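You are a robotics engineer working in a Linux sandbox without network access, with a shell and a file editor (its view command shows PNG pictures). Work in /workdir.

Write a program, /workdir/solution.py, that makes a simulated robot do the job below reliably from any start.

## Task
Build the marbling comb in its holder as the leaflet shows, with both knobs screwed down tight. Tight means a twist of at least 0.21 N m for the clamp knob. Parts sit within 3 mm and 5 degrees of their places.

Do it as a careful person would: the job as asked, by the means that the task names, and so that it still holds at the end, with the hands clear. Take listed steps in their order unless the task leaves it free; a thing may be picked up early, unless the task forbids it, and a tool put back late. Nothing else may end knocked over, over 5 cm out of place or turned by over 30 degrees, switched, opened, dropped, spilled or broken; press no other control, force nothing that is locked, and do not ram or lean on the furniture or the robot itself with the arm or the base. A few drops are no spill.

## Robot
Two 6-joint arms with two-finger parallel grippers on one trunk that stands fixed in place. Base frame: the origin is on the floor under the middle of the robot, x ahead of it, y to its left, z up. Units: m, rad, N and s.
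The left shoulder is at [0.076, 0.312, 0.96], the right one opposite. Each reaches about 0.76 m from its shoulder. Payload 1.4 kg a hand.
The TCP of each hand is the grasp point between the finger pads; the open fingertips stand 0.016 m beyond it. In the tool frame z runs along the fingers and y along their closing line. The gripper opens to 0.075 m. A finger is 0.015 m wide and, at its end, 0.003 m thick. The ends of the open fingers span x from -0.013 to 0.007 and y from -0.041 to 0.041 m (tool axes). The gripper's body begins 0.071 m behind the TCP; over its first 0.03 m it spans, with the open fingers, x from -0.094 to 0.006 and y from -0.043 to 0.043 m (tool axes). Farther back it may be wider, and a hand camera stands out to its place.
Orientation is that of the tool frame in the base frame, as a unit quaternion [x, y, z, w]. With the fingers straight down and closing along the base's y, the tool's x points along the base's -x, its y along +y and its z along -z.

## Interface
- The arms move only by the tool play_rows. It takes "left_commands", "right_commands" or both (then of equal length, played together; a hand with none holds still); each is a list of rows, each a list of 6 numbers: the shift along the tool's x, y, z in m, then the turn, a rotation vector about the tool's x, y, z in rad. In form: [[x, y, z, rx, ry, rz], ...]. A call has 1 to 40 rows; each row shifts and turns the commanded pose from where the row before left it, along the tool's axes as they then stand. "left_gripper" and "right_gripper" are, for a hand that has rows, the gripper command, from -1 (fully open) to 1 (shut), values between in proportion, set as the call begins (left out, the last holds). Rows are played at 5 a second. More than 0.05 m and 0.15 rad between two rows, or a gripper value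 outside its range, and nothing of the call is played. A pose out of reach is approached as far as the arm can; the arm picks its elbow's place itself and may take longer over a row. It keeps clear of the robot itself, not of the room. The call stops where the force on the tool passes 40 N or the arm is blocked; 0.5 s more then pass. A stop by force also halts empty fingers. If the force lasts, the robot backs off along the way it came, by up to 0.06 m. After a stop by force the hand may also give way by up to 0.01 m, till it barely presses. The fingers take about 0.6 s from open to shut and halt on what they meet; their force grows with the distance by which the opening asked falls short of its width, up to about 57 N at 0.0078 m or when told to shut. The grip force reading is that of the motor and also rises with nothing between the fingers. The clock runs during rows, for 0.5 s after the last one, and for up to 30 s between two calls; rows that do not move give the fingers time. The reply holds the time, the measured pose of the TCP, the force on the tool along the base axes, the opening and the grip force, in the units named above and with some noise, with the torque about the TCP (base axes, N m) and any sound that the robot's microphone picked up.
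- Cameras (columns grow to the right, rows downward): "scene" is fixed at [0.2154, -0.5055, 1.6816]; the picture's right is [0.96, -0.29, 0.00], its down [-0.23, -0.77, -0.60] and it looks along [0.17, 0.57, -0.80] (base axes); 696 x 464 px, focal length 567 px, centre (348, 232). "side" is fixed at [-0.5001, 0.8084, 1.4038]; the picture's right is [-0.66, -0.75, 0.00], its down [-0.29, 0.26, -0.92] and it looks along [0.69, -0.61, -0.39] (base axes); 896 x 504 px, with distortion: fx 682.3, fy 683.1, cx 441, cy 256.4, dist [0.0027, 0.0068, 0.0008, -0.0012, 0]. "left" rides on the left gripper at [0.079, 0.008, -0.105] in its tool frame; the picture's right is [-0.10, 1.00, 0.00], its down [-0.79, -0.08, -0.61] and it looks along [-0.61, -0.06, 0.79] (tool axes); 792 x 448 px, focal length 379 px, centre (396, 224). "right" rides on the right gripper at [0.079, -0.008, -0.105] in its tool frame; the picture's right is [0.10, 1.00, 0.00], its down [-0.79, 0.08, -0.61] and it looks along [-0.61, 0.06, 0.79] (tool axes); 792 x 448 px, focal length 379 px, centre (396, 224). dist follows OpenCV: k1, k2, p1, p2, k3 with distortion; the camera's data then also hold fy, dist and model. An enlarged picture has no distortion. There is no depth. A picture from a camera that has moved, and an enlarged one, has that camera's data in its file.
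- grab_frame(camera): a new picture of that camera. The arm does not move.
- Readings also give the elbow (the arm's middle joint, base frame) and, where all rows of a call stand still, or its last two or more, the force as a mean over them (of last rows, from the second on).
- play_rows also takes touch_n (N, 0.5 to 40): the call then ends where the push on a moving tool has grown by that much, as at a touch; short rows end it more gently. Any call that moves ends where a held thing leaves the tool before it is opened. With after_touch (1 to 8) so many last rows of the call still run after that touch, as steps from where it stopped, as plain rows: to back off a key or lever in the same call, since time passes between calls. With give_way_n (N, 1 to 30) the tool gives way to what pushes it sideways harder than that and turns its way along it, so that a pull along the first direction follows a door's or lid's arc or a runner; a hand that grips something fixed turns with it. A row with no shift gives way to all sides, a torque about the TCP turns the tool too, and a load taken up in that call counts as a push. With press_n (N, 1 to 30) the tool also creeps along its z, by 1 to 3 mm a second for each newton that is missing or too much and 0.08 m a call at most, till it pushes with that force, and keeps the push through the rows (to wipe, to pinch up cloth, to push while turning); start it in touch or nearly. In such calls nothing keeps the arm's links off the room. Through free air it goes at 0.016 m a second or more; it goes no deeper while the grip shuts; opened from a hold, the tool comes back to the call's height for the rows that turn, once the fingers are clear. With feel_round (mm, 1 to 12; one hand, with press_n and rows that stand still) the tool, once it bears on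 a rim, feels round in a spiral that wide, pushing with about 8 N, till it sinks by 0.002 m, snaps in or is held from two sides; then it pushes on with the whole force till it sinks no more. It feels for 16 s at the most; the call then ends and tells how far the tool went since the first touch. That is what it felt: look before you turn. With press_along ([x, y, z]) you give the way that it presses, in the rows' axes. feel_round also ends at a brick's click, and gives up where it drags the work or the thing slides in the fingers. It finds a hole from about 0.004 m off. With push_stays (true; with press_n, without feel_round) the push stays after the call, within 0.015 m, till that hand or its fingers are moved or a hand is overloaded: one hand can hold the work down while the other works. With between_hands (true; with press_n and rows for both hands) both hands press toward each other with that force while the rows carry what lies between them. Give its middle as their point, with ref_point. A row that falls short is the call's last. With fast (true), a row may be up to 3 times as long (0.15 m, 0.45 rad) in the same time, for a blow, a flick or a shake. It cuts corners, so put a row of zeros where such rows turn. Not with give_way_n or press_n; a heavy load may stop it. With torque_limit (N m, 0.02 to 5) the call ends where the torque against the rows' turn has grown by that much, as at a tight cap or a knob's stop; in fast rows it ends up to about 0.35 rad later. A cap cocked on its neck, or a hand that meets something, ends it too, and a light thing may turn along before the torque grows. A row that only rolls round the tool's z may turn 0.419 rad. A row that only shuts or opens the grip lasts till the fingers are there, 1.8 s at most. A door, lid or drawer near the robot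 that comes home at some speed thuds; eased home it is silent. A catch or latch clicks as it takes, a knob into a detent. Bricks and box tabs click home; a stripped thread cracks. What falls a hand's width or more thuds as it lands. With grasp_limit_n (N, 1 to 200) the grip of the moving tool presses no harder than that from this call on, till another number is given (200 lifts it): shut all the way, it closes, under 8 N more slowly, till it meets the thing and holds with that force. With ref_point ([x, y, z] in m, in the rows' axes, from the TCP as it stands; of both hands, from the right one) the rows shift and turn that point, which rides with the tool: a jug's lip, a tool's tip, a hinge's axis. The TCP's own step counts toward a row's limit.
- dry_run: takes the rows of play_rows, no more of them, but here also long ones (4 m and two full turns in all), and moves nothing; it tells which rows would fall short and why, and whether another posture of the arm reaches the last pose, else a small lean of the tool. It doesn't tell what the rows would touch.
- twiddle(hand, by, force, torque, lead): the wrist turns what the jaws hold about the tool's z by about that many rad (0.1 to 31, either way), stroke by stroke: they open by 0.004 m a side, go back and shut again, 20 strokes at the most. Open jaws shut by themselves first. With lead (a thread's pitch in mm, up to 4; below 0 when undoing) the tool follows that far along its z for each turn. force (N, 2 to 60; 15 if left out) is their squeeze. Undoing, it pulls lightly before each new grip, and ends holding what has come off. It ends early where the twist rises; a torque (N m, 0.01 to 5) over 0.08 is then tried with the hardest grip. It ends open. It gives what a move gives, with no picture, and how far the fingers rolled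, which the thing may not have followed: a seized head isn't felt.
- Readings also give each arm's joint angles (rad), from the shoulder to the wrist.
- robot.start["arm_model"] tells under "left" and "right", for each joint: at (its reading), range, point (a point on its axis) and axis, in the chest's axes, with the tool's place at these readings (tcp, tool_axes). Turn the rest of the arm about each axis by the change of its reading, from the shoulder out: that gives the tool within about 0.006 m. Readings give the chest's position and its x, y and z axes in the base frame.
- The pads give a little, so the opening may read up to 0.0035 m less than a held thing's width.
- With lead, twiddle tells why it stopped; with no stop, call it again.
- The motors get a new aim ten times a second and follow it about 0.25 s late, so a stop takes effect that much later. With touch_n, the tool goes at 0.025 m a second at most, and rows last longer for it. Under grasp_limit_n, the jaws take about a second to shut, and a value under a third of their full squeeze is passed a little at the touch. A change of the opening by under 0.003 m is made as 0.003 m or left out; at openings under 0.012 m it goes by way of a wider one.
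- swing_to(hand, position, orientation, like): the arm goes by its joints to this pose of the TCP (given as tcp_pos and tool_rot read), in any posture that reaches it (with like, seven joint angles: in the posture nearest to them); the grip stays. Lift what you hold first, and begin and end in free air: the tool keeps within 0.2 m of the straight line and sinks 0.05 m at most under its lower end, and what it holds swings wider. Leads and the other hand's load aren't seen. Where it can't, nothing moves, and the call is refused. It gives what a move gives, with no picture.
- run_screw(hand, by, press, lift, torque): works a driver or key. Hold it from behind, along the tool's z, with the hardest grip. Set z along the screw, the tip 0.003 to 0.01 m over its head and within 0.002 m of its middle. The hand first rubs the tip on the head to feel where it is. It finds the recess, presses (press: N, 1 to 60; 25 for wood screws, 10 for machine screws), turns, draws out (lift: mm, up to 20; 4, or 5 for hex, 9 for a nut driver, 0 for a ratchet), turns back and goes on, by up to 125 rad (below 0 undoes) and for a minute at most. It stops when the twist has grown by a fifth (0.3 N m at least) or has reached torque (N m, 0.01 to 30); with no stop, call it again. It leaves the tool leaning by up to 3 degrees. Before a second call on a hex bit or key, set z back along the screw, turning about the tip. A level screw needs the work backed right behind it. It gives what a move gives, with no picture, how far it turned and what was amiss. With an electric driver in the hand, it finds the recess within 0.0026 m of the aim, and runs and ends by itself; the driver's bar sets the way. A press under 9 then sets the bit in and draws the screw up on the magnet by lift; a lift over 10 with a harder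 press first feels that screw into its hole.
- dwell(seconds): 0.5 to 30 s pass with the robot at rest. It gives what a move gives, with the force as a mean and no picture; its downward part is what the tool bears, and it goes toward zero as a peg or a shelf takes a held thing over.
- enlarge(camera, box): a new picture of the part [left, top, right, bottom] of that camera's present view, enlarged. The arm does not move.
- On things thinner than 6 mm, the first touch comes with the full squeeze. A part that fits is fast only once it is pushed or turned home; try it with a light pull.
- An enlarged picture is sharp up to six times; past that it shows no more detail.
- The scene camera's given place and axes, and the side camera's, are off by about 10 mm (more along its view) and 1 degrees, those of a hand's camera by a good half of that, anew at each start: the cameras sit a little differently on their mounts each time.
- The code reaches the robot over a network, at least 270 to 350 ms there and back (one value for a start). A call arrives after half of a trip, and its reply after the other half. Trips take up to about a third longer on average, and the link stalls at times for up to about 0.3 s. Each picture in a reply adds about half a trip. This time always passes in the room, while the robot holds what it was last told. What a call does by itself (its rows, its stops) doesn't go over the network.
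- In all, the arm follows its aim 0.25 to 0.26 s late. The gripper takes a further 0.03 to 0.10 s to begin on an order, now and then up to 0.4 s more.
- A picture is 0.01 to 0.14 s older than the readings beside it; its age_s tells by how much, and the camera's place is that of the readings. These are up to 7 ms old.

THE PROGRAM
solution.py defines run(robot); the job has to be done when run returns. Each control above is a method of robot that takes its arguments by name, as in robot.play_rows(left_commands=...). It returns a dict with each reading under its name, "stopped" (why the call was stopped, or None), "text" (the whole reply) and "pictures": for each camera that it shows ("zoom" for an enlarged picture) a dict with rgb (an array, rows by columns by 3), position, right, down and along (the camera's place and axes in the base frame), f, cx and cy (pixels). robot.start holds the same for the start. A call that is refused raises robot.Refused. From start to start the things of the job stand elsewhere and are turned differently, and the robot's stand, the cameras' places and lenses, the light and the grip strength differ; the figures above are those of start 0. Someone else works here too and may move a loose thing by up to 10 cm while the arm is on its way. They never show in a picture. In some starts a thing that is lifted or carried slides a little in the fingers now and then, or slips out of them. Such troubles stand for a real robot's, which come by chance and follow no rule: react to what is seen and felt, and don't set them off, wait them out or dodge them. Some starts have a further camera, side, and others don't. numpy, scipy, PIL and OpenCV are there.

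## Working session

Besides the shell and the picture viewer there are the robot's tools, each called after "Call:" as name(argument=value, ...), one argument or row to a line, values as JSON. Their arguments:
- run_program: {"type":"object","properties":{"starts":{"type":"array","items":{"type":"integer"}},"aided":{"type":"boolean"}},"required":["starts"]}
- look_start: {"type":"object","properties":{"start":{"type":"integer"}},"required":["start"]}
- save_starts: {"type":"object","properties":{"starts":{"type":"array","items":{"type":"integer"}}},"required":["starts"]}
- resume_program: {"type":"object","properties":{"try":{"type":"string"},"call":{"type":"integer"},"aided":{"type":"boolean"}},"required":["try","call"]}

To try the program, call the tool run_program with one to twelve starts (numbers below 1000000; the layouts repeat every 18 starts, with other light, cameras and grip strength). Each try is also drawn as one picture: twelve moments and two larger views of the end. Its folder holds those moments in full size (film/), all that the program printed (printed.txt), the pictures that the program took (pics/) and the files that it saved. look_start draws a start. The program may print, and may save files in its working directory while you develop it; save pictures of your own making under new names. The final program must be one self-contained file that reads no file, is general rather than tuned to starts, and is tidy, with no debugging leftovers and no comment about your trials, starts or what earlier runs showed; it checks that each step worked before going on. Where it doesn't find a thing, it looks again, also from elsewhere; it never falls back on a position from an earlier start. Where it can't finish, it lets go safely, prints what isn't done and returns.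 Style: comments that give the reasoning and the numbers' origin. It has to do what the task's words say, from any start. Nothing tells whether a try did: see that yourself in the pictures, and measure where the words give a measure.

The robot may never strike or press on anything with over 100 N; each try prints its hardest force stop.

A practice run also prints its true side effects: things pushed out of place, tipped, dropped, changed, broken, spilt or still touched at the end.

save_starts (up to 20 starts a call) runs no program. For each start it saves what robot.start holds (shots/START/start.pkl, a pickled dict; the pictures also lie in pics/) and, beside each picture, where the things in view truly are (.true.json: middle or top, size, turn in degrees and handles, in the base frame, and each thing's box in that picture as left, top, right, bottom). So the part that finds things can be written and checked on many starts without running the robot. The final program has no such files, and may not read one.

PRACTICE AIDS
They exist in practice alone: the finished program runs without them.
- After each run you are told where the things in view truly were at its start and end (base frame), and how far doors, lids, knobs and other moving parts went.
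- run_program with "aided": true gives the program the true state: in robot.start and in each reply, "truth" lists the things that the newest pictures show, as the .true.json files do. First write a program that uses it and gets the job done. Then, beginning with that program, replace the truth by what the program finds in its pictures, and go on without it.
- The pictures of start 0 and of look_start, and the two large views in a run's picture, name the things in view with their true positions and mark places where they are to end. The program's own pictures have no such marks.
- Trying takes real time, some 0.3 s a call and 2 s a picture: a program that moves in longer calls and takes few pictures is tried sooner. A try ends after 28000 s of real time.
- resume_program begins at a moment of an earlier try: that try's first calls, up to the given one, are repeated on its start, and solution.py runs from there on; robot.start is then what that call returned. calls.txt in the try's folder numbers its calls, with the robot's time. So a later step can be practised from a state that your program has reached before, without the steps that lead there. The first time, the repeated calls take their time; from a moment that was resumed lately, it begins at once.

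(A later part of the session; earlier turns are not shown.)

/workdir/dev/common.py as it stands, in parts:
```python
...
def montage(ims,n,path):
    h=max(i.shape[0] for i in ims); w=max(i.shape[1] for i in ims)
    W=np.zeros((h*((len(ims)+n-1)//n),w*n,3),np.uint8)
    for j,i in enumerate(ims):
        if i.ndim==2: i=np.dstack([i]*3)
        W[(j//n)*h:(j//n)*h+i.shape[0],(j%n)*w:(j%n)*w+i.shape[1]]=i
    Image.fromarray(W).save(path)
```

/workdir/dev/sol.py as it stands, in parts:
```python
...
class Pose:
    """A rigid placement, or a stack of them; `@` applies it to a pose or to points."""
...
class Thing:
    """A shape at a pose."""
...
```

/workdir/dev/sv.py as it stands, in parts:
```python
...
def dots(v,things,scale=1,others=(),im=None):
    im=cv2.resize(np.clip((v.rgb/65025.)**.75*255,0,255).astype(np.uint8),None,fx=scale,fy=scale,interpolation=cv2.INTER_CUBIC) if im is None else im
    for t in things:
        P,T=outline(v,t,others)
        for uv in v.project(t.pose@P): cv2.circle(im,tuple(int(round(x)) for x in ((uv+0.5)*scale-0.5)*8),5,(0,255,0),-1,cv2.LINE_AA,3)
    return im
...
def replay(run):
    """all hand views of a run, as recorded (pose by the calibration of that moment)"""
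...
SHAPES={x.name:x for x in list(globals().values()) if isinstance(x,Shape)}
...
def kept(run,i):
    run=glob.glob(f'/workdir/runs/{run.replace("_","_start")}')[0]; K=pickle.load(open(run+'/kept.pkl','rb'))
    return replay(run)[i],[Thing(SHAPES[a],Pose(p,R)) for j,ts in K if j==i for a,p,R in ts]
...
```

```bash
cd /workdir; sed -n 275,540p src/60_building.py; cat src/90_run.py src/05_dev.py
```

```text
        note("deep", ((bar.inv @ arm.held().pose @ (over.inv @ STUD_TOPS) - STUD_TOPS) / MM).round(1).tolist(), arm.force)  # DEV
        arm.play([], arm.width + 12 * MM, hold=4)
        # The strip now rests on the lower finger, and that on the layer below. Under the clamp bar's weight, a finger
        # that is drawn straight out tips the pin bar; so the arm eases off, and slides out along the bar as well.
        arm.load, eased = None, arm.pose + MM * UP
        aside = SIDE[arm.side] * (place.shape is CLAMP)
        way = np.r_[np.linspace((0, 10 * aside, 0), (0, 20 * aside, 0), 2), np.linspace((-4, 27 * aside, 0), (-40, 85 * aside, 0), 8)]
        arm.play(arm.command(eased + way * MM))
        for _ in range(3):
            if not arm.line(arm.command(eased + way[-1] * MM + [-0.018, 0, 0]), pace=0.3, hold=1):
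                break
        self.review(place)
        if place not in self.fitted:
            raise Trouble(f"a {place.shape.name} is not seen on the studs")

    # ------------------------------------------------------------ knobs

    def bring_knobs_near(self):
        """Sets far knobs down within easy reach, while the clamp bar is still there to rake them."""
        for knob in [thing for thing in self.loose if thing.shape is KNOB]:
            onward = self.movable(knob)
            if norm((knob.pose.p - self.nearest(knob).base)[:2]) > 0.56 or (self.plan(knob, onward, 0) or [0])[0] < 0.5:
                self.put_away(self.fetch(knob, onward))

    def screw_on(self, place):
        """Sets a knob on its stud, over which it drops by 6 mm before its thread bites, and screws it down."""
        stud = STUD_TOPS[norm(self.holder.pose @ STUD_TOPS - place.pose.p).argmin()]
        if place not in self.fitted:
            arm, goal = self.fetch_for(place, level(self.holder.pose @ (stud - KNOB.tip - 5 * MM * UP), HEADINGS), 0.015)
            self.go(arm, (goal + 13 * MM * UP) @ arm.load.pose.inv, hold=2)
            self.lower_over(arm, stud[None], self.holder.pose.inv @ goal + 5 * MM * UP, 4 * MM, self.sight_part)
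            self.let_go(arm)
            self.fitted.append(place)
            checkpoint(self, f"on{int(stud[1] > 0)}")  # DEV
        self.tighten(place)

    def turning_room(self, place):
        """The arm and grip with which a hand swings farthest round a knob on its stud, and its least and greatest heading."""
        options = []
        for arm, tilt in itertools.product(self.arms.values(), np.arange(35, 81, 5) * DEG):
            grip = Pose(7 * MM * UP, hand_turn(0, tilt).T) @ Pose(-3 * MM * UP)  # a little high, for the fingers to clear the clamp bar
            headings = bearing(place.pose.p - arm.base) + np.arange(-100, 101, 5) * DEG
            tools = level(place.pose.p, headings) @ grip.inv
            free = np.minimum(arm.leeway(tools + -2 * MM * UP), arm.leeway(tools + 18 * MM * UP)) > 0.07
            free[free] = self.clearance(arm, tools[free], KNOB_OPENING, [place]) > 2 * MM
            for run in np.split(np.arange(len(free)), np.flatnonzero(np.diff(free)) + 1):
                first, last = headings[run[[0, -1]]]
                if free[run[0]] and last - first > FLAT:
                    flats = int((last - first - 0.01) / FLAT)
                    spare = (last - first - flats * FLAT) / 2
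                    worth = flats + min(spare, 0.1) - 0.3 * abs(tilt - 45 * DEG)
                    options.append((worth, arm, grip, first + 0.7 * spare, last - 0.7 * spare))
        if not options:
            raise Trouble("no hand can turn a knob")
        return max(options, key=lambda option: option[0])[1:]

    def sight_knob(self, arm, place):
        """A knob's pose on its stud, as high and as turned as a hand's camera shows it."""
        view = arm.look(place.pose.p, 0.15)
        guesses = [place.pose @ level(rise * MM * UP, spin) for rise in (1, 5) for spin in (0, FLAT / 2)]
        fit = best_of([view], place, guesses, [1.5, 1.5, 1.5, 1, 1, 6], self.things([place]), by_colour=False)
        note("knob", round(fit.share, 2), fit.count, ((fit.pose.p - place.pose.p) / MM).round(1), round(wrap(fit.pose.yaw, FLAT) / DEG, 1))  # DEV
        keep(view, place.at(fit.pose))  # DEV
        if fit.share < 0.7:
            raise Trouble("a knob is not seen on its stud")
        return level(np.r_[place.pose.p[:2], fit.pose.p[2]], fit.pose.yaw)

    def tighten(self, place):
        """Screws a knob down. The hand is tilted, so it can't roll: it swings round the stud, stroke by stroke."""
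        arm, grip, least, most = self.turning_room(place)
        note("ROOM", arm.side, round(np.arccos(-grip.R[2, 2]) / DEG), round(least / DEG), round(most / DEG))  # DEV

        def tool(heading):
            return level(knob.p, heading) @ grip.inv

        def arc(first, last, drop=0.0):
            return [arm.command(tool(heading) + -drop * UP) for heading in np.linspace(first, last, int(abs(last - first) / 0.13) + 2)]

        def heading():
            return (arm.pose @ grip).yaw

        def swing_back():
            first = most - (most - knob.yaw) % FLAT
            arm.play([arm.aim] * 3 + arc(heading(), first), KNOB_OPENING, hold=2)
            return first

        def twist():  # in small steps, not to strip the thread; the middle one of the last three readings counts
            aim, readings = heading(), [SNUG] * 3
            arm.play([], 0.0, hold=3, grasp_limit_n=FIRM_GRIP)
            while aim > least and np.median(readings[-3:]) < TIGHT:
                aim -= 2.5 * DEG
                arm.play([arm.command(tool(aim))], hold=2)
                readings.append(arm.torque[2] - np.clip(np.median(idle), 0, 0.1))
                note("twist", round((first - heading()) / DEG, 1), round((heading() - aim) / DEG, 1), round(arm.opening / MM, 1), arm.force, arm.torque, round(readings[-1], 2))  # DEV
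            return np.median(readings[-3:])

        knob, idle, reached = place.pose + 18 * MM * UP, [0.05], [0.0]  # the torques after free strokes, and after hard ones
        self.go(arm, tool((least + most) / 2), KNOB_OPENING, hold=2)
        knob = self.sight_knob(arm, place)
        for stroke in range(60):
            first, snug = swing_back(), reached[-1] >= SNUG
            arm.find_aim()
            if snug or stroke % 6 == 5:  # it sinks by a millimetre a turn, and once snug it can slip in the fingers
                knob = self.sight_knob(arm, place)
                first = swing_back()
            arm.settle(tool(first), grip.p, (1.5 * MM, 2 * MM), 2)
            self.grasp(arm, KNOB, 0.031, LIGHT_GRIP)
            if not snug:
                stopped = arm.play(arc(first, least, 1.5 * MM), hold=2, torque_limit=SNUG)
                snug = stopped or heading() > least + 4 * DEG or arm.torque[2] > np.median(idle) + SNUG or arm.opening > arm.width + MM
                note("stroke", stroke, round((first - heading()) / DEG, 1), round((heading() - least) / DEG, 1), round(arm.opening / MM, 1), arm.force, arm.torque, snug)  # DEV
                idle += [] if stopped else [arm.torque[2]]
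            if snug:
                checkpoint(self, f"snug{int(knob.p[1] > self.holder.pose.p[1])}")  # DEV
                reached.append(twist())
                if min(reached[-2:]) >= TIGHT:  # in two grips running, as a knob can also catch for a moment
                    break
            knob = level(knob.p, heading())
        else:
            raise Trouble("a knob does not come tight")
        arm.play([arm.command(tool(heading()))], hold=2)
        arm.play([], KNOB_OPENING, hold=3)
        arm.rise(0.03, hold=2)
        self.confirm(place, [arm.look(place.pose.p, 0.15)], self.holder.pose)

    # ------------------------------------------------------------ when a step has not worked

    def point_at(self, point, tilts):
        """Brings the lowest corner of a hand's closed fingers down to a point. Returns the arm and the tool's pose."""
        arm = min(self.arms.values(), key=lambda arm: norm(point - arm.base))
        heading, tilt = grid(np.arange(-40, 41, 20), tilts).T * DEG
        tools = Pose(point, hand_turn(bearing(point - arm.base) + heading, tilt)) @ Pose(np.array([-6, 0, -15]) * MM)
        score = self.reach(arm, tools, 0.03) * self.room(arm, tools, np.zeros(len(tilt)), 0.03) * (1 - 0.2 * tilt - 0.1 * heading ** 2)
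        tool = tools[score.argmax()]
        self.go(arm, tool + HOVER, 0.0, hold=1)
        self.descend(arm, tool)
        return arm, tool

    def press(self, point, depth):
        """Works a point down with the tips of the closed fingers."""
        arm, tool = self.point_at(point + 4 * MM * UP, np.arange(20, 71, 10))
        arm.shift(-0.012 * UP, pace=0.2)  # 8 mm beyond the touch makes about 4 N
        arm.play(arm.aim + 5 * MM * WIGGLE, hold=1)
        note("wiggled", ((arm.pose.p - tool.p) / MM).round(1), arm.force)  # DEV
        arm.line(arm.command(tool + -(depth + 0.012) * UP), pace=0.2, hold=1, touch_n=8)
        arm.line(arm.command(tool + HOVER), pace=0.4)

    def on_lips(self, view, place):
        """Whether a view shows the pin bar, with all that it carries, tipped onto the front lips of its pockets."""
        comb, holder = Shape("comb", sum(self.stack(self.fitted + [place]), BAR.solids)), self.holder.pose
        flat, tipped = (locate([view], Thing(comb, pose), [1.5 * MM] * 3 + [0.3 * DEG, 0.7 * DEG, 0.3 * DEG], by_colour=False, tries=4)
                        for pose in (holder, holder @ ON_LIPS))
        note("lips", round(flat.share, 2), round(flat.score, 2), round(tipped.share, 2), round(tipped.score, 2))  # DEV
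        return tipped.share > 0.72 and tipped.score > flat.score + 0.1

    def push_bar_home(self):
        """Pushes on the pin bar's front face and draws it down, till it meets the back of its pockets."""
        arm, tool = self.point_at(self.holder.pose @ (np.array([-38, 0, -3]) * MM), np.arange(50, 81, 10))
        arm.line(arm.command(tool + np.array([18, 0, -7]) * MM), pace=0.04, hold=2, touch_n=10)
        note("pushed", ((arm.pose.p - tool.p) / MM).round(1), arm.force)  # DEV
        arm.line(arm.command(tool + np.array([-5, 0, -7]) * MM), pace=0.2, hold=1)

    def review(self, place):
        """Looks whether a part has got to its place after all, and presses it home if it stands high."""
        self.fitted, points = [thing for thing in self.fitted if thing is not place], tops(place.shape)
        self.unsure = [place.at(place.pose + 14 * MM * UP)]
        for _ in range(6):
            view = self.view_of(self.nearest(place), place)
            if self.on_lips(view, place):
                self.push_bar_home()
                continue
            seen = self.sight_seat(place, [view], self.holder.pose)
            if seen is None:
                return
            heights = (seen @ points - place.pose @ points)[:, 2]
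            if place.shape is KNOB or heights.max() < HOME:
                self.fitted, self.unsure = self.fitted + [place], []
                return
            self.unsure = [place.at(seen)]
            self.press((seen @ points)[heights.argmax()], heights.max())
        raise Trouble(f"a {place.shape.name} does not go home")

    def empty_hands(self):
        """Draws the hands up from where they are and sets down what they hold."""
        for arm in sorted(self.at_work, key=lambda arm: arm.load is not None):
            with contextlib.suppress(Trouble):
                arm.check_load()
            if not arm.load and arm.reply[arm.side + "_grip_force"] > 3:
                arm.play([], arm.opening + PLAY, hold=3)
            arm.rise(0.055, pace=0.3, hold=1)
            if arm.load:
                self.put_away(arm)
            elif len(self.at_work) > 1:
                self.park(arm)

    def recover(self, place=None):
        """Empties the hands and finds anew where everything is."""
        spots = [(arm, arm.pose.p * [1, 1, 0] + self.table * UP) for arm in self.at_work]
        self.empty_hands()
        if place:
            self.review(place)
        if self.leaflet and place not in self.fitted:
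            views = [view for arm, spot_ in spots for view in self.sweep(arm, 2, spot_)]
            for arm in sorted(self.arms.values(), key=lambda arm: arm not in self.at_work):
                views += self.sweep(arm, 4)
            self.find_things(views)

    def persist(self, step, *place):
        """Does a step, and after a trouble looks round and does it again. Returns whether it has worked."""
        for attempt in range(6):
            try:
                if attempt:
                    self.recover(*place)
                step(*place)
                return True
            except (Trouble, ValueError) as trouble:  # the latter from a fit or a plan that has nothing to go by
                note("TROUBLE", trouble, "/".join(f"{f.name}:{f.lineno}" for f in __import__("traceback").extract_tb(trouble.__traceback__)))  # DEV
                print(f"Trouble: {trouble}.")
        return False

    # ------------------------------------------------------------ the job

    def get_ready(self):
        if not self.leaflet:
            self.find_things(self.survey())

    def build(self):
        """Builds the comb. Returns the names of the parts that are not fitted."""
        ready = self.persist(self.get_ready)
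        checkpoint(self, "survey")  # DEV
        for done, (shape, at) in enumerate(PLACES):
            if done < FIRST[0]: continue  # DEV
            note("STEP", done, shape.name, max(arm.reply["clock"] for arm in self.arms.values()), round(_time.process_time()))  # DEV
            step = self.screw_on if shape is KNOB else self.lay if shape in THICKNESS else self.insert
            if ready and shape is CORK:
                self.persist(self.bring_knobs_near)
                checkpoint(self, "near")  # DEV
            if not (ready and self.persist(step, Thing(shape, self.holder.pose @ Pose(np.array(at) * MM)))):
                note("GIVEN UP", done); print("GIVEN UP", done); self.persist(self.recover)  # DEV
                if shape not in THICKNESS: continue  # DEV
                return [shape.name for shape, _ in PLACES[done:]]
            checkpoint(self, f"done{done}")  # DEV
        return []

    def withdraw(self):
        """Leaves both hands empty and clear of the work."""
        for _ in range(3):
            with contextlib.suppress(Trouble, ValueError):
                self.empty_hands()
                for arm in list(self.at_work):
                    self.park(arm)
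                return
        for arm in self.at_work:
            if arm.load:  # with no place found for it, it is lowered till it rests
                arm.rise(self.table - arm.pose.p[2], touch_n=6)
                self.let_go(arm, 0.06)


def run(robot):
    _ONLINE[0], robot = True, Counting(robot)  # DEV
    builder = Builder(robot)
    left = builder.build()
    builder.withdraw()
    note("END", left, max(arm.reply["clock"] for arm in builder.arms.values()), round(_time.process_time()), __import__("resource").getrusage(0).ru_maxrss // 1024)  # DEV
    print("Not fitted: " + ", ".join(left) if left else "The comb is built and both knobs are tight.")
import pickle as _pickle, time as _time, os as _os  # DEV
import numpy as _np  # DEV
_np.set_printoptions(precision=4, suppress=True, linewidth=200)  # DEV
_LOG = None  # DEV
_VIEWS = []  # DEV
_ONLINE = [False]  # DEV
def note(*a):  # DEV
    global _LOG  # DEV
    if not _ONLINE[0]: return print(*a) if _os.environ.get('V') else None  # DEV
    _LOG = _LOG or open('log.txt', 'w')  # DEV
    print(*a, file=_LOG, flush=True)  # DEV
def keep_view(v, mount):  # DEV
    _VIEWS.append(dict(side=v.side, angles=v.angles, opening=v.opening, p=v.pose.p, R=v.pose.R, white=v.white, mount=(mount.p, mount.R)))  # DEV
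    v.number = len(_VIEWS) - 1; note('view', v.number)  # DEV
    if _ONLINE[0]: _pickle.dump(_VIEWS, open('views.pkl', 'wb'))  # DEV
def dump_views(name, views, **more):  # DEV
    _pickle.dump(dict(views=[dict(side=v.side, p=v.pose.p, R=v.pose.R, f=v.f, c=v.centre, white=v.white, covered=_np.packbits(v.covered), rgb=(v.rgb // 255).astype("u1")) for v in views], **more), open(name, 'wb'))  # DEV
UNITS = _np.r_[[1e-3] * 3, [_np.pi / 180] * 3]  # DEV
_KEPT = []  # DEV
def keep(view, *things):  # DEV
    _KEPT.append((view.number, [(t.shape.name, t.pose.p, t.pose.R) for t in things]))  # DEV
    if _ONLINE[0]: _pickle.dump(_KEPT, open('kept.pkl', 'wb'))  # DEV
class Counting:  # DEV
    def __init__(s, robot): s.robot, s.start, s.Refused, s.calls = robot, robot.start, robot.Refused, 0  # DEV
    def __getattr__(s, name):  # DEV
        def call(**k):  # DEV
            s.calls += 1; s.last = getattr(s.robot, name)(**k); return s.last  # DEV
        return call  # DEV
def checkpoint(b, name):  # DEV
    P = lambda T: (_np.array(T.p), _np.array(T.R)); T = lambda t: t and (t.shape.name, P(t.pose))  # DEV
    calls = getattr(b.arms['left'].robot, 'calls', 0); note('CHECKPOINT', name, calls)  # DEV
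    arms = {h: dict(offsets=a.offsets, white=a.white, width=a.width, picture_shift=a.picture_shift, mount=P(a.mount), aim=P(a.aim), load=T(a.load), lens={k: v for k, v in a.lens.items() if k != 'rgb'}) for h, a in b.arms.items()}  # DEV
    if _ONLINE[0]: _pickle.dump(dict(calls=calls, arms=arms, holder=P(b.holder.pose), loose=list(map(T, b.loose)), fitted=list(map(T, b.fitted)), leaflet=T(b.leaflet), at_work=[a.side for a in b.at_work]), open(f'state_{name}.pkl', 'wb'))  # DEV
def restore(kind, robot, d):  # DEV
    S = {x.name: x for x in list(globals().values()) if isinstance(x, Shape)}; T = lambda t: t and Thing(S[t[0]], Pose(*t[1]))  # DEV
    robot.start = dict(robot.dwell(seconds=0.5), pictures={h: dict(a['lens'], rgb=_np.full((448, 792, 3), 128, _np.uint8)) for h, a in d['arms'].items()})  # DEV
    b = kind(robot); robot.calls += d['calls']  # DEV
    for h, a in d['arms'].items(): vars(b.arms[h]).update(a, mount=Pose(*a['mount']), aim=Pose(*a['aim']), load=T(a['load']), lens=robot.start['pictures'][h])  # DEV
    b.calibration.holder, b.loose, b.fitted, b.leaflet, b.at_work = Pose(*d['holder']), list(map(T, d['loose'])), list(map(T, d['fitted'])), T(d['leaflet']), {b.arms[h] for h in d['at_work']}  # DEV
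    return b  # DEV
FIRST = [0]  # DEV
LIMIT = [4500]  # DEV
```

```bash
cd /workdir; cat dev/ev.sh; X="toil" W=130 dev/ev.sh 024 140 | cut -c1-130 | head -120
```

```text
#!/bin/bash
# ev.sh RUN START [from] [to]: events with the number of the last view
sed -n "/${3:-CHECKPOINT survey}/,/${4:-^END}/p" /workdir/runs/$1_start$2/log.txt | grep -E "^(STEP|TROUBLE|GIVEN|inspect|took|STROKE|raked|hover|view |ROOM|END|PLAN|seated|strip|${X:-zzz})" | grep -v "took knob 31" | sed -E 's/persist:[0-9]+\///' | tr -s ' ' | cut -c1-${W:-125} | awk '/^view /{v=$2; next} {print v": "$0}'
: STEP 13 guide peg 71.9 39
20: inspect guide peg 0.98 328 0.73 [-0.2 1. 2.5 -1.1 0.4 -1.4] at [ 77.7 -63.4 9.5] 0.0
20: toil [0.75 0.45]
21: inspect clamp bar 0.84 348 0.9 [-2.3 0.7 1.8 0.6 -0.4 -0.1] at [-219.5 31.7 23.1] 0.0
21: PLAN clamp bar right 0.16 [ 0. 20.2976 19.5885] [ 122. -122. -11.] None
22: hover 0.82 65 [0.4 0. 1.3] [0.7 1.9 2.8]
22: took clamp bar 18.0 17.6
22: STROKE right 0.026 [57. -5. 6.] [ 17. -67. 0.] 1 0.035 to [ 77. -103.]
22: raked [ 0.1 -0.8 -1.5]
23: inspect guide peg 0.93 306 0.89 [22.7 9.8 0.8 -0.6 1.1 45.7] at [100.2 -84.2 10.3] 0.034976063985505824
24: inspect guide peg 0.94 289 0.82 [-1.9 1.1 -1.7 0.4 0.1 -0. ] at [ 98.4 -83.1 8.6] 0.0
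24: toil [0.84 0.54]
25: inspect clamp bar 0.86 350 0.87 [ 1.1 -0.9 -1. 0.2 -0.5 0.1] at [-192.3 -0.8 23. ] 0.0
25: PLAN clamp bar right 0.53 [-0. 40. 19.3] [ 127. -127. -0.] None
26: hover 0.72 47 [-0.9 -0.3 1.2] [-1.8 -2.4 -0.6]
27: hover 0.74 49 [0.2 0.2 0.4] [ 0.2 -0.7 1. ]
27: took clamp bar 18.0 17.6
27: STROKE right 0.088 [71. -4. 7.] [ 20. -152. 0.] 19 0.035 to [ 103. -183.]
27: raked [-0.8 3.2 -1.1]
28: inspect guide peg 0.96 213 0.63 [ 5. -33. 1.3 -0.4 0.5 -20.8] at [ 106.1 -191.3 9.9] 0.05006055078928766
28: STROKE right 0.007 [ 64. -143. 8.] [ 20. -41. 0.] 36 0.035 to [ 103. -207.]
28: raked [-1.4 2.5 0.3]
29: inspect guide peg 0.98 324 0.89 [-1.2 0.1 -0.9 0.6 1.1 -1.1] at [ 102.8 -202.9 9.1] 0.02898488335038149
29: STROKE right 0.007 [ 87. -140. 10.] [ 8. -70. 0.] 3 0.035 to [ 103. -241.]
29: raked [-1.1 0.5 -1.7]
30: inspect guide peg 0.91 277 0.69 [ 8.8 -2. 0.4 -0.2 0.3 15.3] at [ 112. -233.4 9.4] 0.03441988975986322
30: STROKE right 0.076 [ 144. -250. 7.] [-103. 28. 0.] -15 0.09 to [ 36. -210.]
30: raked [ 0.4 0.2 -3.4]
31: inspect guide peg 0.96 192 0.54 [ -1. 26.5 -0.4 0.9 -0.2 -79.7] at [ 54.7 -189.3 9. ] 0.044886307318728044
31: STROKE right 0.016 [ 64. -147. 7.] [-11. -39. 0.] -16 0.09 to [ 46. -217.]
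31: raked [-2.1 -0.3 -3.5]
32: inspect guide peg 0.91 246 0.91 [20.8 -0.6 -0.5 0.4 0. 25. ] at [ 68.7 -211.5 8.5] 0.03233602701529091
32: STROKE right 0.042 [ 120. -245. 7.] [-76. 28. 0.] -6 0.09 to [ 37. -209.]
32: raked [-1.9 0.3 -2.9]
33: inspect guide peg 0.93 226 0.46 [ 7.4 28.8 0.2 -1.1 0.2 -33.9] at [ 53.1 -180.7 8.7] 0.032993213350058066
33: STROKE right 0.024 [ 71. -135. 6.] [ -6. -65. 0.] 55 0.09 to [ 48. -199.]
33: raked [ 0.6 0.7 -0. ]
34: inspect guide peg 0.97 315 0.71 [ -1.4 -15.2 -0.3 -0.5 -0.5 -6.2] at [ 47.3 -209.6 8.4] 0.029742930031463256
34: STROKE right 0.021 [ 74. -247. 7.] [-35. 29. 0.] -20 0.09 to [ 34. -209.]
34: raked [3.5 1.3 1.9]
35: inspect guide peg 0.43 128 0.0 [40.1 35.5 -1.4 -5.8 0.6 8.3] at [ 78.4 -174.5 7. ] 0.028360080058029535
35: inspect guide peg 0.96 276 0.82 [ 68.7 22.4 0.5 -1.2 -0.2 131.7] at [ 106.6 -188.4 8.9] 0.058360080058029534
36: inspect guide peg 0.9 257 0.83 [-0.7 2.1 -0.4 0.2 0.3 0.5] at [ 105.9 -186.3 8.5] 0.0
36: TROUBLE a guide peg is out of reach insert:2180/fetch_for:2067/fetch:2025
37: seated guide peg 0.14 36 0.02 [ 2.3 -0.3 15.5 0.7 0.4 -0. ]
47: strip cork strip [np.float64(0.6), np.float64(0.47), np.float64(0.43), np.float64(0.48)]
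47: strip clamp bar [np.float64(0.68), np.float64(0.41), np.float64(0.43), np.float64(0.38)]
48: inspect guide peg 0.93 285 0.77 [-0.3 -2.2 0. 0. -0.1 -0.3] at [ 105.5 -188.5 8.5] 0.0
48: toil [0.61 0.31]
49: inspect clamp bar 0.87 350 0.88 [-0.7 -0.8 2.6 0.2 0.1 -0.1] at [-191.4 -0.3 23.4] 0.0
49: PLAN clamp bar right 0.04 [ 0. 40.2976 19.5885] [ 122. -122. -11.] None
50: hover 0.69 64 [-1.3 0.4 0.6] [ 2.2 -3.1 0.1]
50: took clamp bar 18.0 17.6
50: STROKE right 0.008 [ 63. -129. 7.] [ 23. -54. 0.] 29 0.035 to [ 104. -208.]
50: raked [-1.5 -1. -0.4]
51: inspect guide peg 0.96 300 0.74 [ -3.5 -16.6 1.3 -0.1 -0.8 -0.7] at [ 100.1 -219.8 9.8] 0.029941553214336673
51: STROKE right 0.032 [ 156. -261. 7.] [-98. 41. 0.] -22 0.035 to [ 57. -200.]
51: raked [-1.7 -1.9 -4.1]
52: inspect guide peg 0.93 213 0.6 [-5.8 6.6 -0.8 5.1 -4.9 -6.9] at [ 61.8 -198.6 9.1] 0.03690740142164846
52: STROKE right 0.036 [ 82. -200. 6.] [-43. -32. 0.] 33 0.09 to [ 23. -223.]
52: raked [ 1.1 -3.7 -0.9]
53: inspect guide peg 0.96 301 0.8 [ -9.2 5. -0.2 -0.3 -0.4 -101.7] at [ 23.4 -211.5 8.8] 0.03653073464676597
53: STROKE right 0.018 [ 54. -248. 6.] [-70. 17. 0.] 57 0.09 to [ -40. -208.]
53: raked [ 5.1 -4.9 -1.2]
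54: inspect guide peg 0.92 304 0.73 [-9.6 -6.2 -1.2 0. 0.4 -8.3] at [ -33.7 -215.2 7.7] 0.040796657187374546
54: STROKE right 0.008 [ -13. -245. 8.] [-30. 16. 0.] -7 0.09 to [ -49. -213.]
54: raked [-0.1 -0.9 -2.1]
55: inspect guide peg 0.96 227 0.63 [ -0.7 8.8 0.8 0.7 -1.2 -13.2] at [ -45.3 -204.5 8.5] 0.028750000000000053
55: STROKE right 0.008 [ -19. -252. 6.] [-30. 36. 0.] 50 0.09 to [ -65. -188.]
55: raked [ 4.5 -6.9 -1.8]
56: inspect guide peg 0.88 207 0.67 [ 4.7 0.2 0.7 -0.5 0.9 -44.4] at [ -55.6 -191.8 9.2] 0.0315075408352852
57: inspect guide peg 0.92 245 0.57 [-0.9 -1.2 -1.1 -0.2 -0.1 -0.7] at [ -56.5 -193. 8.1] 0.0
57: PLAN guide peg right 0.37 [ 8.4449 -0. 9.216 ] [ 0. 138. 0.] [ 0.5429 -0.4404 0.7558]
58: hover 0.86 221 [ 0.3 -0.9 -0.1] [-4.2 0.5 -1.2]
58: TROUBLE something is in the way of the right hand insert:2180/fetch_for:2067/fetch:2027/take:1742/descend:1707
59: seated guide peg 0.19 49 0.02 [-1.8 0.8 13.6 0.2 -0.2 -0. ]
69: strip cork strip [np.float64(0.54), np.float64(0.47), np.float64(0.48), np.float64(0.45)]
69: strip clamp bar [np.float64(0.54), np.float64(0.4), np.float64(0.38), np.float64(0.38)]
70: inspect guide peg 0.91 235 0.8 [ 0.2 0.2 0.3 -0.3 -0.4 0.5] at [ -56.3 -192.3 8.1] 0.0
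70: PLAN guide peg right 0.35 [ 8.4449 -0. 9.216 ] [ 0. 138. 0.] [ 0.5429 -0.4404 0.7558]
71: hover 0.89 234 [-0.4 -1. 0. ] [-0.9 1.4 -1. ]
71: took guide peg 16.0 17.3
72: inspect guide peg 0.94 225 0.87 [ 0.2 2.2 0.8 -3.3 -2.2 -25.4] at [ -87.8 -372.8 8.3] 0.0
72: PLAN guide peg right 0.65 [-9.5756 -0. 8.0348] [ -0. -130. -0.] None
73: hover 0.93 288 [-0.3 -1.2 0. ] [ 1.4 -0.5 0.3]
73: took guide peg 16.0 15.1
78: seated guide peg 0.93 204 0.18 [ 0.3 0.5 -0.1 0.1 -0.3 0. ]
78: STEP 14 guide peg 965.9 291
79: inspect guide peg 0.95 249 0.62 [-0.2 0.7 0.2 -3.1 5.6 -0.6] at [-21.5 245.6 6.7] 0.0
79: PLAN guide peg left 0.36 [ 9.5756 -0. 8.0348] [ 0. 130. 0.] [0.522 0.3219 0.7567]
80: hover 0.96 250 [-0.2 -2.7 0.4] [ 1.7 2.5 -3.5]
81: hover 0.94 244 [0.2 0.1 0.6] [ 1.8 -2.3 2.7]
82: hover 0.93 242 [ 0.1 0.4 -0.3] [-2. 0.8 -0.5]
82: took guide peg 16.0 15.1
83: inspect guide peg 0.96 272 0.9 [-3.8 3.5 -0.1 1.2 0.3 2.3] at [-91.7 378.6 7.4] 0.0
83: PLAN guide peg left 0.78 [-8.8388 -0. 8.8388] [ -0. -135. -0.] None
84: hover 0.97 303 [ 0.4 -0.9 -0.5] [ 0.7 0.7 -0.5]
84: took guide peg 16.0 14.8
90: seated guide peg 0.88 159 0.47 [ 0.7 -0.5 -0.2 -0.2 -0.2 -0. ]
90: STEP 15 cork strip 1057.0 303
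91: inspect knob 0.95 236 0.98 [4.4 0.9 0.5 0.4 0.6 4.4] at [ 32.4 -262.6 11.7] 0.0
91: PLAN knob right 0.68 [-4.8701 -0. 6.3468] [ -0. -142. -0.] None
92: hover 0.97 243 [0.3 0.8 0.6] [-0.5 1. 0.7]
92: took knob 29.6 30.2
93: inspect knob 0.29 41 0.34 [ 3.4 1.1 0.1 0.2 0.9 31.7] at [-146.2 -126.8 12.1] 0.0
93: inspect knob 0.37 38 0.3 [ -7.6 0. -0.1 0.4 0.3 -61.2] at [-157.2 -127.6 11.9] 0.03
94: inspect knob 0.31 52 0.82 [ -5.3 -18.3 -1.9 -0.3 0.4 73.8] at [-155.4 -146. 10.1] 0.07
94: inspect knob 0.32 60 0.6 [ 2.6 -19.4 -1. -0.5 1.4 75.5] at [-147.5 -147.3 10.9] 0.1
94: TROUBLE a knob is not where it was bring_knobs_near:2316/fetch:2018/inspect:1693
104: strip cork strip [np.float64(0.59), np.float64(0.49), np.float64(0.46), np.float64(0.32)]
104: strip clamp bar [np.float64(0.64), np.float64(0.4), np.float64(0.28), np.float64(0.26)]
105: inspect knob 0.21 46 0.48 [-7.4 -1.6 -1.6 -0. -0.1 5.1] at [109.1 218.6 10.7] 0.0
105: inspect knob 0.33 56 0.02 [ 5.8 -21.7 0.1 -0.1 0.1 -85. ] at [121.7 198.1 12.3] 0.03
106: inspect knob 0.28 47 0.4 [ -13.9 -22.9 0.1 -0.1 0. -174.9] at [102. 197.5 12.4] 0.07
106: inspect knob 0.5 35 0.01 [ 6.5 -24.5 -0.6 -0.2 -0.2 95.4] at [122.3 195.3 11.7] 0.1
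106: TROUBLE a knob is not where it was bring_knobs_near:2316/fetch:2018/inspect:1693
116: strip cork strip [np.float64(0.65), np.float64(0.45), np.float64(0.46), np.float64(0.46)]
116: strip clamp bar [np.float64(0.68), np.float64(0.44), np.float64(0.43), np.float64(0.16)]
117: inspect knob 0.59 125 0.63 [ 3.2 0.3 1.3 0.2 0.8 22.4] at [ 52. 111.2 13.2] 0.0
117: inspect knob 0.61 130 0.66 [ 3.2 0.3 1.2 -0.8 0. -67.6] at [ 52. 111.2 13. ] 0.03
```

```bash
cd /workdir; X="toil|candidate knob" W=130 dev/ev.sh 024 140 | sed -n '/91: inspect/,$p' | head -70; echo; grep -E "candidate knob" runs/024_start140/log.txt | head -4
```

```text
91: inspect knob 0.95 236 0.98 [4.4 0.9 0.5 0.4 0.6 4.4] at [ 32.4 -262.6 11.7] 0.0
91: PLAN knob right 0.68 [-4.8701 -0. 6.3468] [ -0. -142. -0.] None
92: hover 0.97 243 [0.3 0.8 0.6] [-0.5 1. 0.7]
92: took knob 29.6 30.2
93: inspect knob 0.29 41 0.34 [ 3.4 1.1 0.1 0.2 0.9 31.7] at [-146.2 -126.8 12.1] 0.0
93: inspect knob 0.37 38 0.3 [ -7.6 0. -0.1 0.4 0.3 -61.2] at [-157.2 -127.6 11.9] 0.03
94: inspect knob 0.31 52 0.82 [ -5.3 -18.3 -1.9 -0.3 0.4 73.8] at [-155.4 -146. 10.1] 0.07
94: inspect knob 0.32 60 0.6 [ 2.6 -19.4 -1. -0.5 1.4 75.5] at [-147.5 -147.3 10.9] 0.1
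94: TROUBLE a knob is not where it was bring_knobs_near:2316/fetch:2018/inspect:1693
104: strip cork strip [np.float64(0.59), np.float64(0.49), np.float64(0.46), np.float64(0.32)]
104: strip clamp bar [np.float64(0.64), np.float64(0.4), np.float64(0.28), np.float64(0.26)]
104: candidate knob 0.7 0.43 732 [ -92. -371. -60.] 24
104: candidate knob 0.36 0.43 102 [117. 220. -59.] -3
104: candidate knob 0.32 0.47 199 [ 38. 97. -59.] 24
104: candidate knob 0.31 0.36 261 [188. 229. -60.] 27
105: inspect knob 0.21 46 0.48 [-7.4 -1.6 -1.6 -0. -0.1 5.1] at [109.1 218.6 10.7] 0.0
105: inspect knob 0.33 56 0.02 [ 5.8 -21.7 0.1 -0.1 0.1 -85. ] at [121.7 198.1 12.3] 0.03
106: inspect knob 0.28 47 0.4 [ -13.9 -22.9 0.1 -0.1 0. -174.9] at [102. 197.5 12.4] 0.07
106: inspect knob 0.5 35 0.01 [ 6.5 -24.5 -0.6 -0.2 -0.2 95.4] at [122.3 195.3 11.7] 0.1
106: TROUBLE a knob is not where it was bring_knobs_near:2316/fetch:2018/inspect:1693
116: strip cork strip [np.float64(0.65), np.float64(0.45), np.float64(0.46), np.float64(0.46)]
116: strip clamp bar [np.float64(0.68), np.float64(0.44), np.float64(0.43), np.float64(0.16)]
116: candidate knob 0.74 0.64 631 [ -89. -373. -58.] -3
116: candidate knob 0.56 0.63 503 [ 49. 111. -59.] 26
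116: candidate knob 0.3 0.34 569 [-218. 124. -59.] 26
116: candidate knob 0.28 0.35 413 [-225. -51. -58.] 2
116: candidate knob 0.28 0.35 538 [-218. -19. -59.] 25
117: inspect knob 0.59 125 0.63 [ 3.2 0.3 1.3 0.2 0.8 22.4] at [ 52. 111.2 13.2] 0.0
117: inspect knob 0.61 130 0.66 [ 3.2 0.3 1.2 -0.8 0. -67.6] at [ 52. 111.2 13. ] 0.03
118: inspect knob 0.64 149 0.7 [ 2.1 -2. 1.1 0.3 1.2 -23.4] at [ 50.9 108.9 12.9] 0.07
118: inspect knob 0.67 142 0.68 [ 1.8 -2.1 0.8 -0.3 0.3 -113.3] at [ 50.5 108.8 12.6] 0.1
118: toil [0.39 0.69]
119: inspect clamp bar 0.93 375 0.75 [ 1.5 0.6 1.4 0.3 -0. 0.4] at [-188.8 1.3 24.6] 0.0
119: PLAN clamp bar left 0.42 [ 0. -20.4052 20.4294] [-116. -116. 21.] None
120: hover 0.93 114 [-0.1 3.3 2.5] [-2.5 -0.1 2.6]
120: took clamp bar 18.0 17.6
120: STROKE left 0.127 [77. 67. 12.] [-18. 114. 0.] -57 0.09 to [ 55. 193.]
120: raked [ 1.7 -1.2 0.2]
121: inspect knob 0.54 124 0.89 [ -1.2 13.4 0.8 1.5 0.7 123.6] at [ 53.4 185.1 13.5] 0.04597387090742089
121: inspect knob 0.52 120 0.89 [ -1.1 13.2 0.7 1.5 0.7 124. ] at [ 53.5 184.9 13.3] 0.07597387090742089
122: inspect knob 0.8 189 0.88 [ -2.5 15. -0.1 2.4 0.4 123.1] at [ 52.2 186.8 12.6] 0.1159738709074209
122: inspect knob 0.69 163 0.88 [ -2.3 14.8 -0.2 2.6 -0.3 168.6] at [ 52.4 186.5 12.5] 0.1459738709074209
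122: STROKE left 0.061 [ 71. 164. 12.] [-19. 59. 0.] -59 0.09 to [ 43. 233.]
122: raked [ 0.3 -0.8 -2.1]
123: inspect knob 0.92 216 0.83 [ -8. 3.9 -0.3 3.4 0.4 171.6] at [ 37.1 225.9 12.3] 0.03691666053870153
124: inspect knob 0.93 228 0.93 [-0.7 1.4 -0.8 0.2 0.2 0.4] at [ 36.4 227.3 11.4] 0.0
124: PLAN knob left 0.63 [-5.6569 -0. 5.6569] [ -0. -135. -0.] None
125: hover 0.98 251 [-0.9 -1.9 -0.3] [-3.2 4.6 -2.9]
126: hover 0.96 248 [-0.1 -0. 0.4] [ 0.1 -1.1 1.3]
126: took knob 29.6 30.6
127: inspect cork strip 1.0 286 0.95 [ 2.9 0.8 -0.1 0.6 -0.2 1. ] at [-115.8 -1.5 14.9] 0.0
127: PLAN cork strip right 0.75 [ -0. -120. 6.8] [-127. -127. 0.] None
128: hover 0.96 94 [-1.3 -0.9 -0.2] [ 1.5 1.6 -0.8]
128: took cork strip 44.0 43.6
128: took cork strip 4.0 3.2
137: seated cork strip 0.97 231 0 [ 0.1 0.7 -0.5 -0.1 0.2 -0.1]
137: STEP 16 clamp bar 1463.8 387
138: inspect clamp bar 0.9 364 0.87 [ 2.7 -5.3 -0.4 -0.2 -0.7 -0. ] at [-190.8 10.8 23.6] 0.0
138: PLAN clamp bar left 0.37 [ 0. 39.7024 19.5885] [-122. -122. 11.] None
139: hover 0.85 76 [-0.8 -0.8 1.2] [1. 1.3 0.5]
139: took clamp bar 18.0 17.6

candidate knob 0.75 0.59 1118 [  32. -263.  -60.] 27
candidate knob 0.55 0.56 487 [ 47. 109. -59.] 31
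candidate knob 0.79 0.62 652 [  31. -263.  -61.] 6
candidate knob 0.41 0.74 289 [ 49. 112. -61.] 29
```

```bash
cd /workdir/dev; python -c "
from sv import *
import pickle
K=pickle.load(open('/workdir/runs/024_start140/kept.pkl','rb'))
L=replay('/workdir/runs/024_start140'); ims=[]
for i in [35,36,93,94,105,106,117,118,119]:
    ks=[ts for j,ts in K if j==i]
    if i>=len(L): continue
    v=L[i]; T=[Thing(SHAPES[a],Pose(p,R)) for a,p,R in (ks[-1] if ks else []) if a in SHAPES]
    im=dots(v,T,.55*792/v.size[0])[::-1,::-1].copy(); cv2.putText(im,str(i),(5,20),0,.7,(255,0,255),2); ims.append(im)
montage(ims,3,'/workdir/v/k.png')
"
```

```text
(no output)
```

View /workdir/v/k.png

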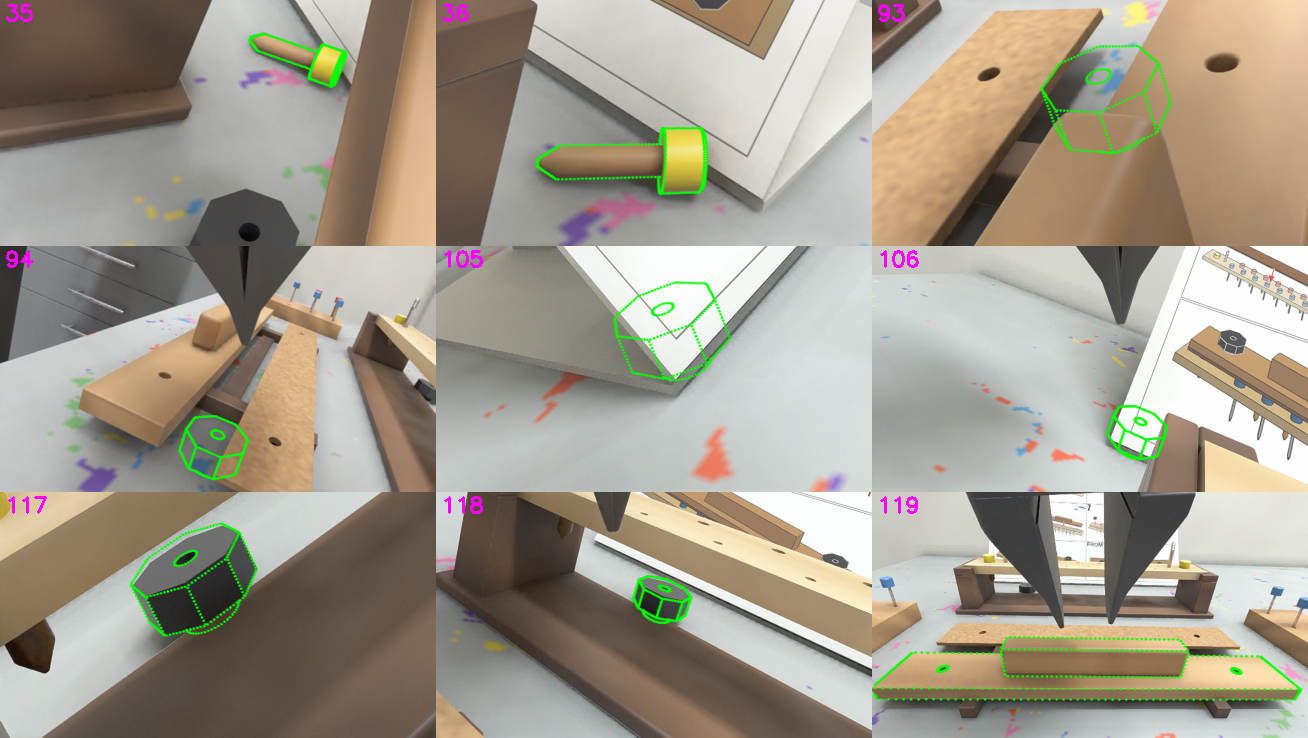

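```bash
cd /workdir; X="toil|candidate knob" W=110 dev/ev.sh 024 122 | grep -vE "raked|hover|strip (cork|clamp)" | head -100
```

```text
: STEP 13 guide peg 71.8 42
20: inspect guide peg 0.99 263 0.53 [-0.6 2.1 1. -1.2 0.7 -0.4] at [ 78.1 -61.4 8. ] 0.0
20: toil [0.77 0.47]
21: inspect clamp bar 0.91 377 0.75 [-0.8 -0.2 1.7 0.5 -0.5 -0.2] at [-218. 31. 23.8] 0.0
21: PLAN clamp bar right 0.18 [ 0. 60.2976 19.5885] [ 122. -122. -11.] None
23: took clamp bar 18.0 17.7
23: STROKE right 0.034 [75. -4. 6.] [ -7. -90. 0.] 71 0.035 to [ 62. -102.]
24: inspect guide peg 0.92 248 0.75 [ 21. -12.1 0.7 -0. -0. 10. ] at [ 87. -104.8 8.7] 0.035997541709277325
24: STROKE right 0.034 [ 70. -52. 7.] [ 14. -124. 0.] 32 0.035 to [ 103. -200.]
25: inspect guide peg 0.88 175 0.74 [ 5.9 64.2 0.3 -0.9 -2.8 33.3] at [ 106.7 -111.9 9.1] 0.04903488269208768
25: STROKE right 0.089 [ 65. -71. 7.] [ 21. -112. 0.] 34 0.035 to [ 103. -205.]
26: inspect guide peg 0.98 322 0.68 [ -2. -16.8 0.8 -0.6 0.8 -22.1] at [ 101.6 -198.6 9.9] 0.04834671222654161
26: STROKE right 0.014 [ 68. -118. 7.] [ 27. -84. 0.] 1 0.035 to [ 101. -234.]
27: inspect guide peg 0.97 323 0.87 [ 8.4 -3.5 -0.5 -0. 1.6 11.6] at [ 109.5 -229.3 9.4] 0.033963028092070705
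27: STROKE right 0.059 [ 140. -254. 6.] [-83. 19. 0.] -5 0.035 to [ 50. -223.]
28: inspect guide peg 0.9 267 0.69 [ -5.8 20.7 -0.6 1.3 0.1 -55.1] at [ 59.5 -203.8 8.8] 0.039983986622296824
28: STROKE right 0.03 [ 75. -144. 7.] [-14. -83. 0.] 58 0.09 to [ 44. -227.]
29: inspect guide peg 0.97 324 0.7 [ -6.5 1.2 -0.4 -0.2 0. -59.3] at [ 41.3 -220.2 8.4] 0.0320940177908271
29: STROKE right 0.03 [ 75. -183. 8.] [-74. -42. 0.] 9 0.09 to [ -8. -228.]
30: inspect guide peg 0.96 303 0.79 [ -0.2 -20.8 0.2 -0.6 0.5 38.5] at [ 3.2 -246.7 8.7] 0.037579912937958634
31: inspect guide peg 0.97 221 0.62 [ 0.1 -2.7 -0.4 0.2 -0.8 0.1] at [ 3.2 -249.4 8.2] 0.0
31: PLAN guide peg right 0.37 [10.5424 -0. 6.7162] [ 0. 123. 0.] [ 0.5433 -0.4389 0.7568]
32: took guide peg 16.0 14.6
33: inspect guide peg 0.92 265 0.85 [ 3.9 -4.1 0.6 -1. 0.8 1.1] at [ -84.2 -379.2 8.1] 0.0
33: PLAN guide peg right 0.81 [-9.5756 -0. 8.0348] [ -0. -130. -0.] None
34: took guide peg 16.0 14.8
38: seated guide peg 0.94 200 0.26 [-0.4 -0.5 0.1 0. -0.2 -0. ]
38: STEP 14 guide peg 446.3 123
39: inspect guide peg 0.96 259 0.53 [ 0.2 0.7 -0.1 -0.4 0. -1.7] at [-21.5 245.3 6.9] 0.0
39: PLAN guide peg left 0.37 [ 9.5756 -0. 8.0348] [ 0. 130. 0.] [0.5221 0.3211 0.756 ]
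40: took guide peg 16.0 14.8
41: inspect guide peg 0.98 238 0.66 [ 3.2 -4.3 -0.2 4.7 -5.6 0.3] at [-85. 370.6 7.3] 0.0
41: PLAN guide peg left 0.77 [-9.5756 -0. 8.0348] [ -0. -130. -0.] None
42: took guide peg 16.0 14.8
47: seated guide peg 0.93 175 0.28 [ 0.3 -0.4 -0.1 -0.1 -0.2 -0. ]
47: STEP 15 cork strip 524.7 135
48: inspect knob 0.97 240 0.99 [ 2. -11.4 1. -0.6 -0.8 25.7] at [ 34.3 -274. 12.3] 0.0
48: PLAN knob right 0.77 [-5.4047 -0. 5.8982] [ -0. -138. -0.] None
49: took knob 29.6 29.2
50: inspect knob 0.58 120 0.59 [-2.1 0.1 0.5 -0.7 0.4 2.1] at [ 52.5 111.1 11.8] 0.0
50: inspect knob 0.6 138 0.62 [-2.6 0.1 1.2 0.4 0.3 46.9] at [ 52.1 111.1 12.5] 0.03
51: inspect knob 0.65 146 0.6 [-2.5 1.2 0.9 0.7 0.7 1.8] at [ 52.1 112.2 12.2] 0.07
51: inspect knob 0.66 138 0.59 [-2.9 1. 0.9 0.7 0.2 1.8] at [ 51.8 112. 12.2] 0.1
51: toil [0.39 0.69]
52: inspect clamp bar 0.91 372 0.91 [ 0.9 -2.1 -0.8 0. -0.2 -0.6] at [-193.9 -3. 23.2] 0.0
52: PLAN clamp bar right 0.53 [-0. -0. 19.3] [ 127. -127. -0.] [ 0.4271 -0.0154 0.7812]
53: took clamp bar 18.0 17.7
54: inspect clamp bar 0.86 328 0.78 [ 1.5 0.8 -0.9 -0.1 -0.5 0. ] at [-193.8 47.8 23.1] 0.0
54: PLAN clamp bar left 0.54 [ 0. -40.4052 20.4294] [-116. -116. 21.] None
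55: took clamp bar 18.0 17.7
55: STROKE left 0.137 [72. 91. 12.] [-11. 104. 0.] -59 0.09 to [ 54. 206.]
56: inspect knob 0.36 84 0.88 [ -3.1 18.3 0.3 0. 0.2 115.8] at [ 51.1 200.9 12.5] 0.04849604534350493
56: inspect knob 0.36 84 0.85 [ -2.9 17.7 -0. 0.3 0.5 116.6] at [ 51.3 200.3 12.2] 0.07849604534350493
57: inspect knob 0.53 134 0.91 [-3.6 17.6 0.1 -0.1 0.7 26.4] at [ 50.6 200.1 12.3] 0.11849604534350494
57: inspect knob 0.54 137 0.91 [-3.7 17.9 0.3 -0.1 0.6 25.9] at [ 50.5 200.5 12.5] 0.14849604534350494
57: TROUBLE a knob is not where it was bring_knobs_near:2316/fetch:2022/rake:2003/inspect:1693
67: candidate knob 0.65 0.56 980 [ -87. -374. -59.] 2
67: candidate knob 0.51 0.79 325 [ 49. 202. -60.] 26
68: inspect knob 0.36 87 0.96 [ 2.2 -1.3 0.4 -0.7 0.4 -8.2] at [ 50.8 200.7 11. ] 0.0
68: inspect knob 0.3 72 0.94 [ 1.7 -0.5 0.9 0.6 -1.2 -111.5] at [ 50.3 201.4 11.5] 0.03
69: inspect knob 0.54 91 0.78 [ 1.9 -1.9 0.7 1. 1.6 94.5] at [ 50.5 200.1 11.3] 0.07
69: inspect knob 0.54 91 0.78 [ 2. -1.9 0.8 1.1 1.7 94.5] at [ 50.5 200.1 11.4] 0.1
69: TROUBLE a knob is not where it was bring_knobs_near:2316/fetch:2018/inspect:1693
79: candidate knob 0.69 0.83 668 [ 49. 202. -59.] -15
79: candidate knob 0.65 0.59 728 [ -90. -373. -59.] 1
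79: candidate knob 0.44 0.4 301 [ 37. 226. -59.] -7
79: candidate knob 0.3 0.39 300 [129. 217. -59.] 26
80: inspect knob 0.93 227 0.94 [ 1.1 0.4 0.1 -2.1 2.6 0.4] at [ 49.7 202.1 11.8] 0.0
80: toil [0.26 0.56]
81: inspect clamp bar 0.88 349 0.87 [-0.2 -0.5 1.6 0.2 -1.8 0.2] at [-193.2 45.5 23.6] 0.0
81: PLAN clamp bar left 0.37 [ 0. -0.2976 19.5885] [-122. -122. 11.] None
82: took clamp bar 18.0 17.7
82: STROKE left 0.102 [ 72. 186. 12.] [-66. 86. 0.] -50 0.035 to [ -3. 281.]
83: inspect knob 0.44 101 0.97 [-16.9 16.3 -0.4 -0.1 -1.2 51.9] at [ -6.4 277.8 11.3] 0.04867424873810102
83: inspect knob 0.43 100 0.97 [-17. 16.3 -0.4 -0.1 -1.2 51.9] at [ -6.4 277.8 11.4] 0.07867424873810103
84: inspect knob 0.71 165 0.97 [-18.9 15.4 -0.8 4.4 2.5 52.8] at [ -8.4 277. 11. ] 0.11867424873810103
84: inspect knob 0.71 165 0.97 [-20. 15.3 0.7 2.6 -0.9 -36.2] at [ -9.5 276.9 12.4] 0.14867424873810103
85: inspect knob 0.32 75 0.79 [ 0.7 -1.2 0.3 2.6 1.9 25.6] at [ -7.8 275.8 11.3] 0.0
85: inspect knob 0.36 76 0.78 [ 1.4 -2.4 -0.8 0.5 -0.2 -3.5] at [ -7.1 274.6 10.2] 0.03
86: inspect knob 0.63 136 0.91 [ 1.2 0.3 0.5 1.4 -3. -134.6] at [ -7.1 277.3 11.5] 0.07
86: inspect knob 0.7 150 0.9 [ 1.7 0.2 0.1 -0.1 -2. -178.3] at [ -6.7 277.1 11.1] 0.1
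86: PLAN knob left 0.76 [-4. -0. 6.9282] [ -0. -150. -0.] None
88: took knob 29.6 29.2
89: inspect cork strip 1.0 301 0.98 [ 0.1 -1.3 0.1 -0.1 -0.2 -0.3] at [-118.2 -2. 14.7] 0.0
89: PLAN cork strip right 0.75 [ -0. -120. 6.8] [-127. -127. 0.] None
91: took cork strip 44.0 43.7
91: took cork strip 4.0 3.1
102: seated cork strip 0.99 266 0 [ 0. 0.4 -0.4 0. -0.4 0.1]
102: STEP 16 clamp bar 1088.8 301
103: inspect clamp bar 0.88 354 0.84 [ 1.4 -1.8 -0.7 -0. -0.4 0.2] at [-194. 45.2 23.3] 0.0
103: PLAN clamp bar left 0.37 [-0. 40. 19.3] [-127. -127. 0.] None
104: took clamp bar 18.0 17.7
104: took clamp bar 40.0 39.8
117: seated clamp bar 0.94 268 0 [-0.1 -0.5 -0.6 -0. -0.8 0. ]
117: END [] 1221.2 312 243
```

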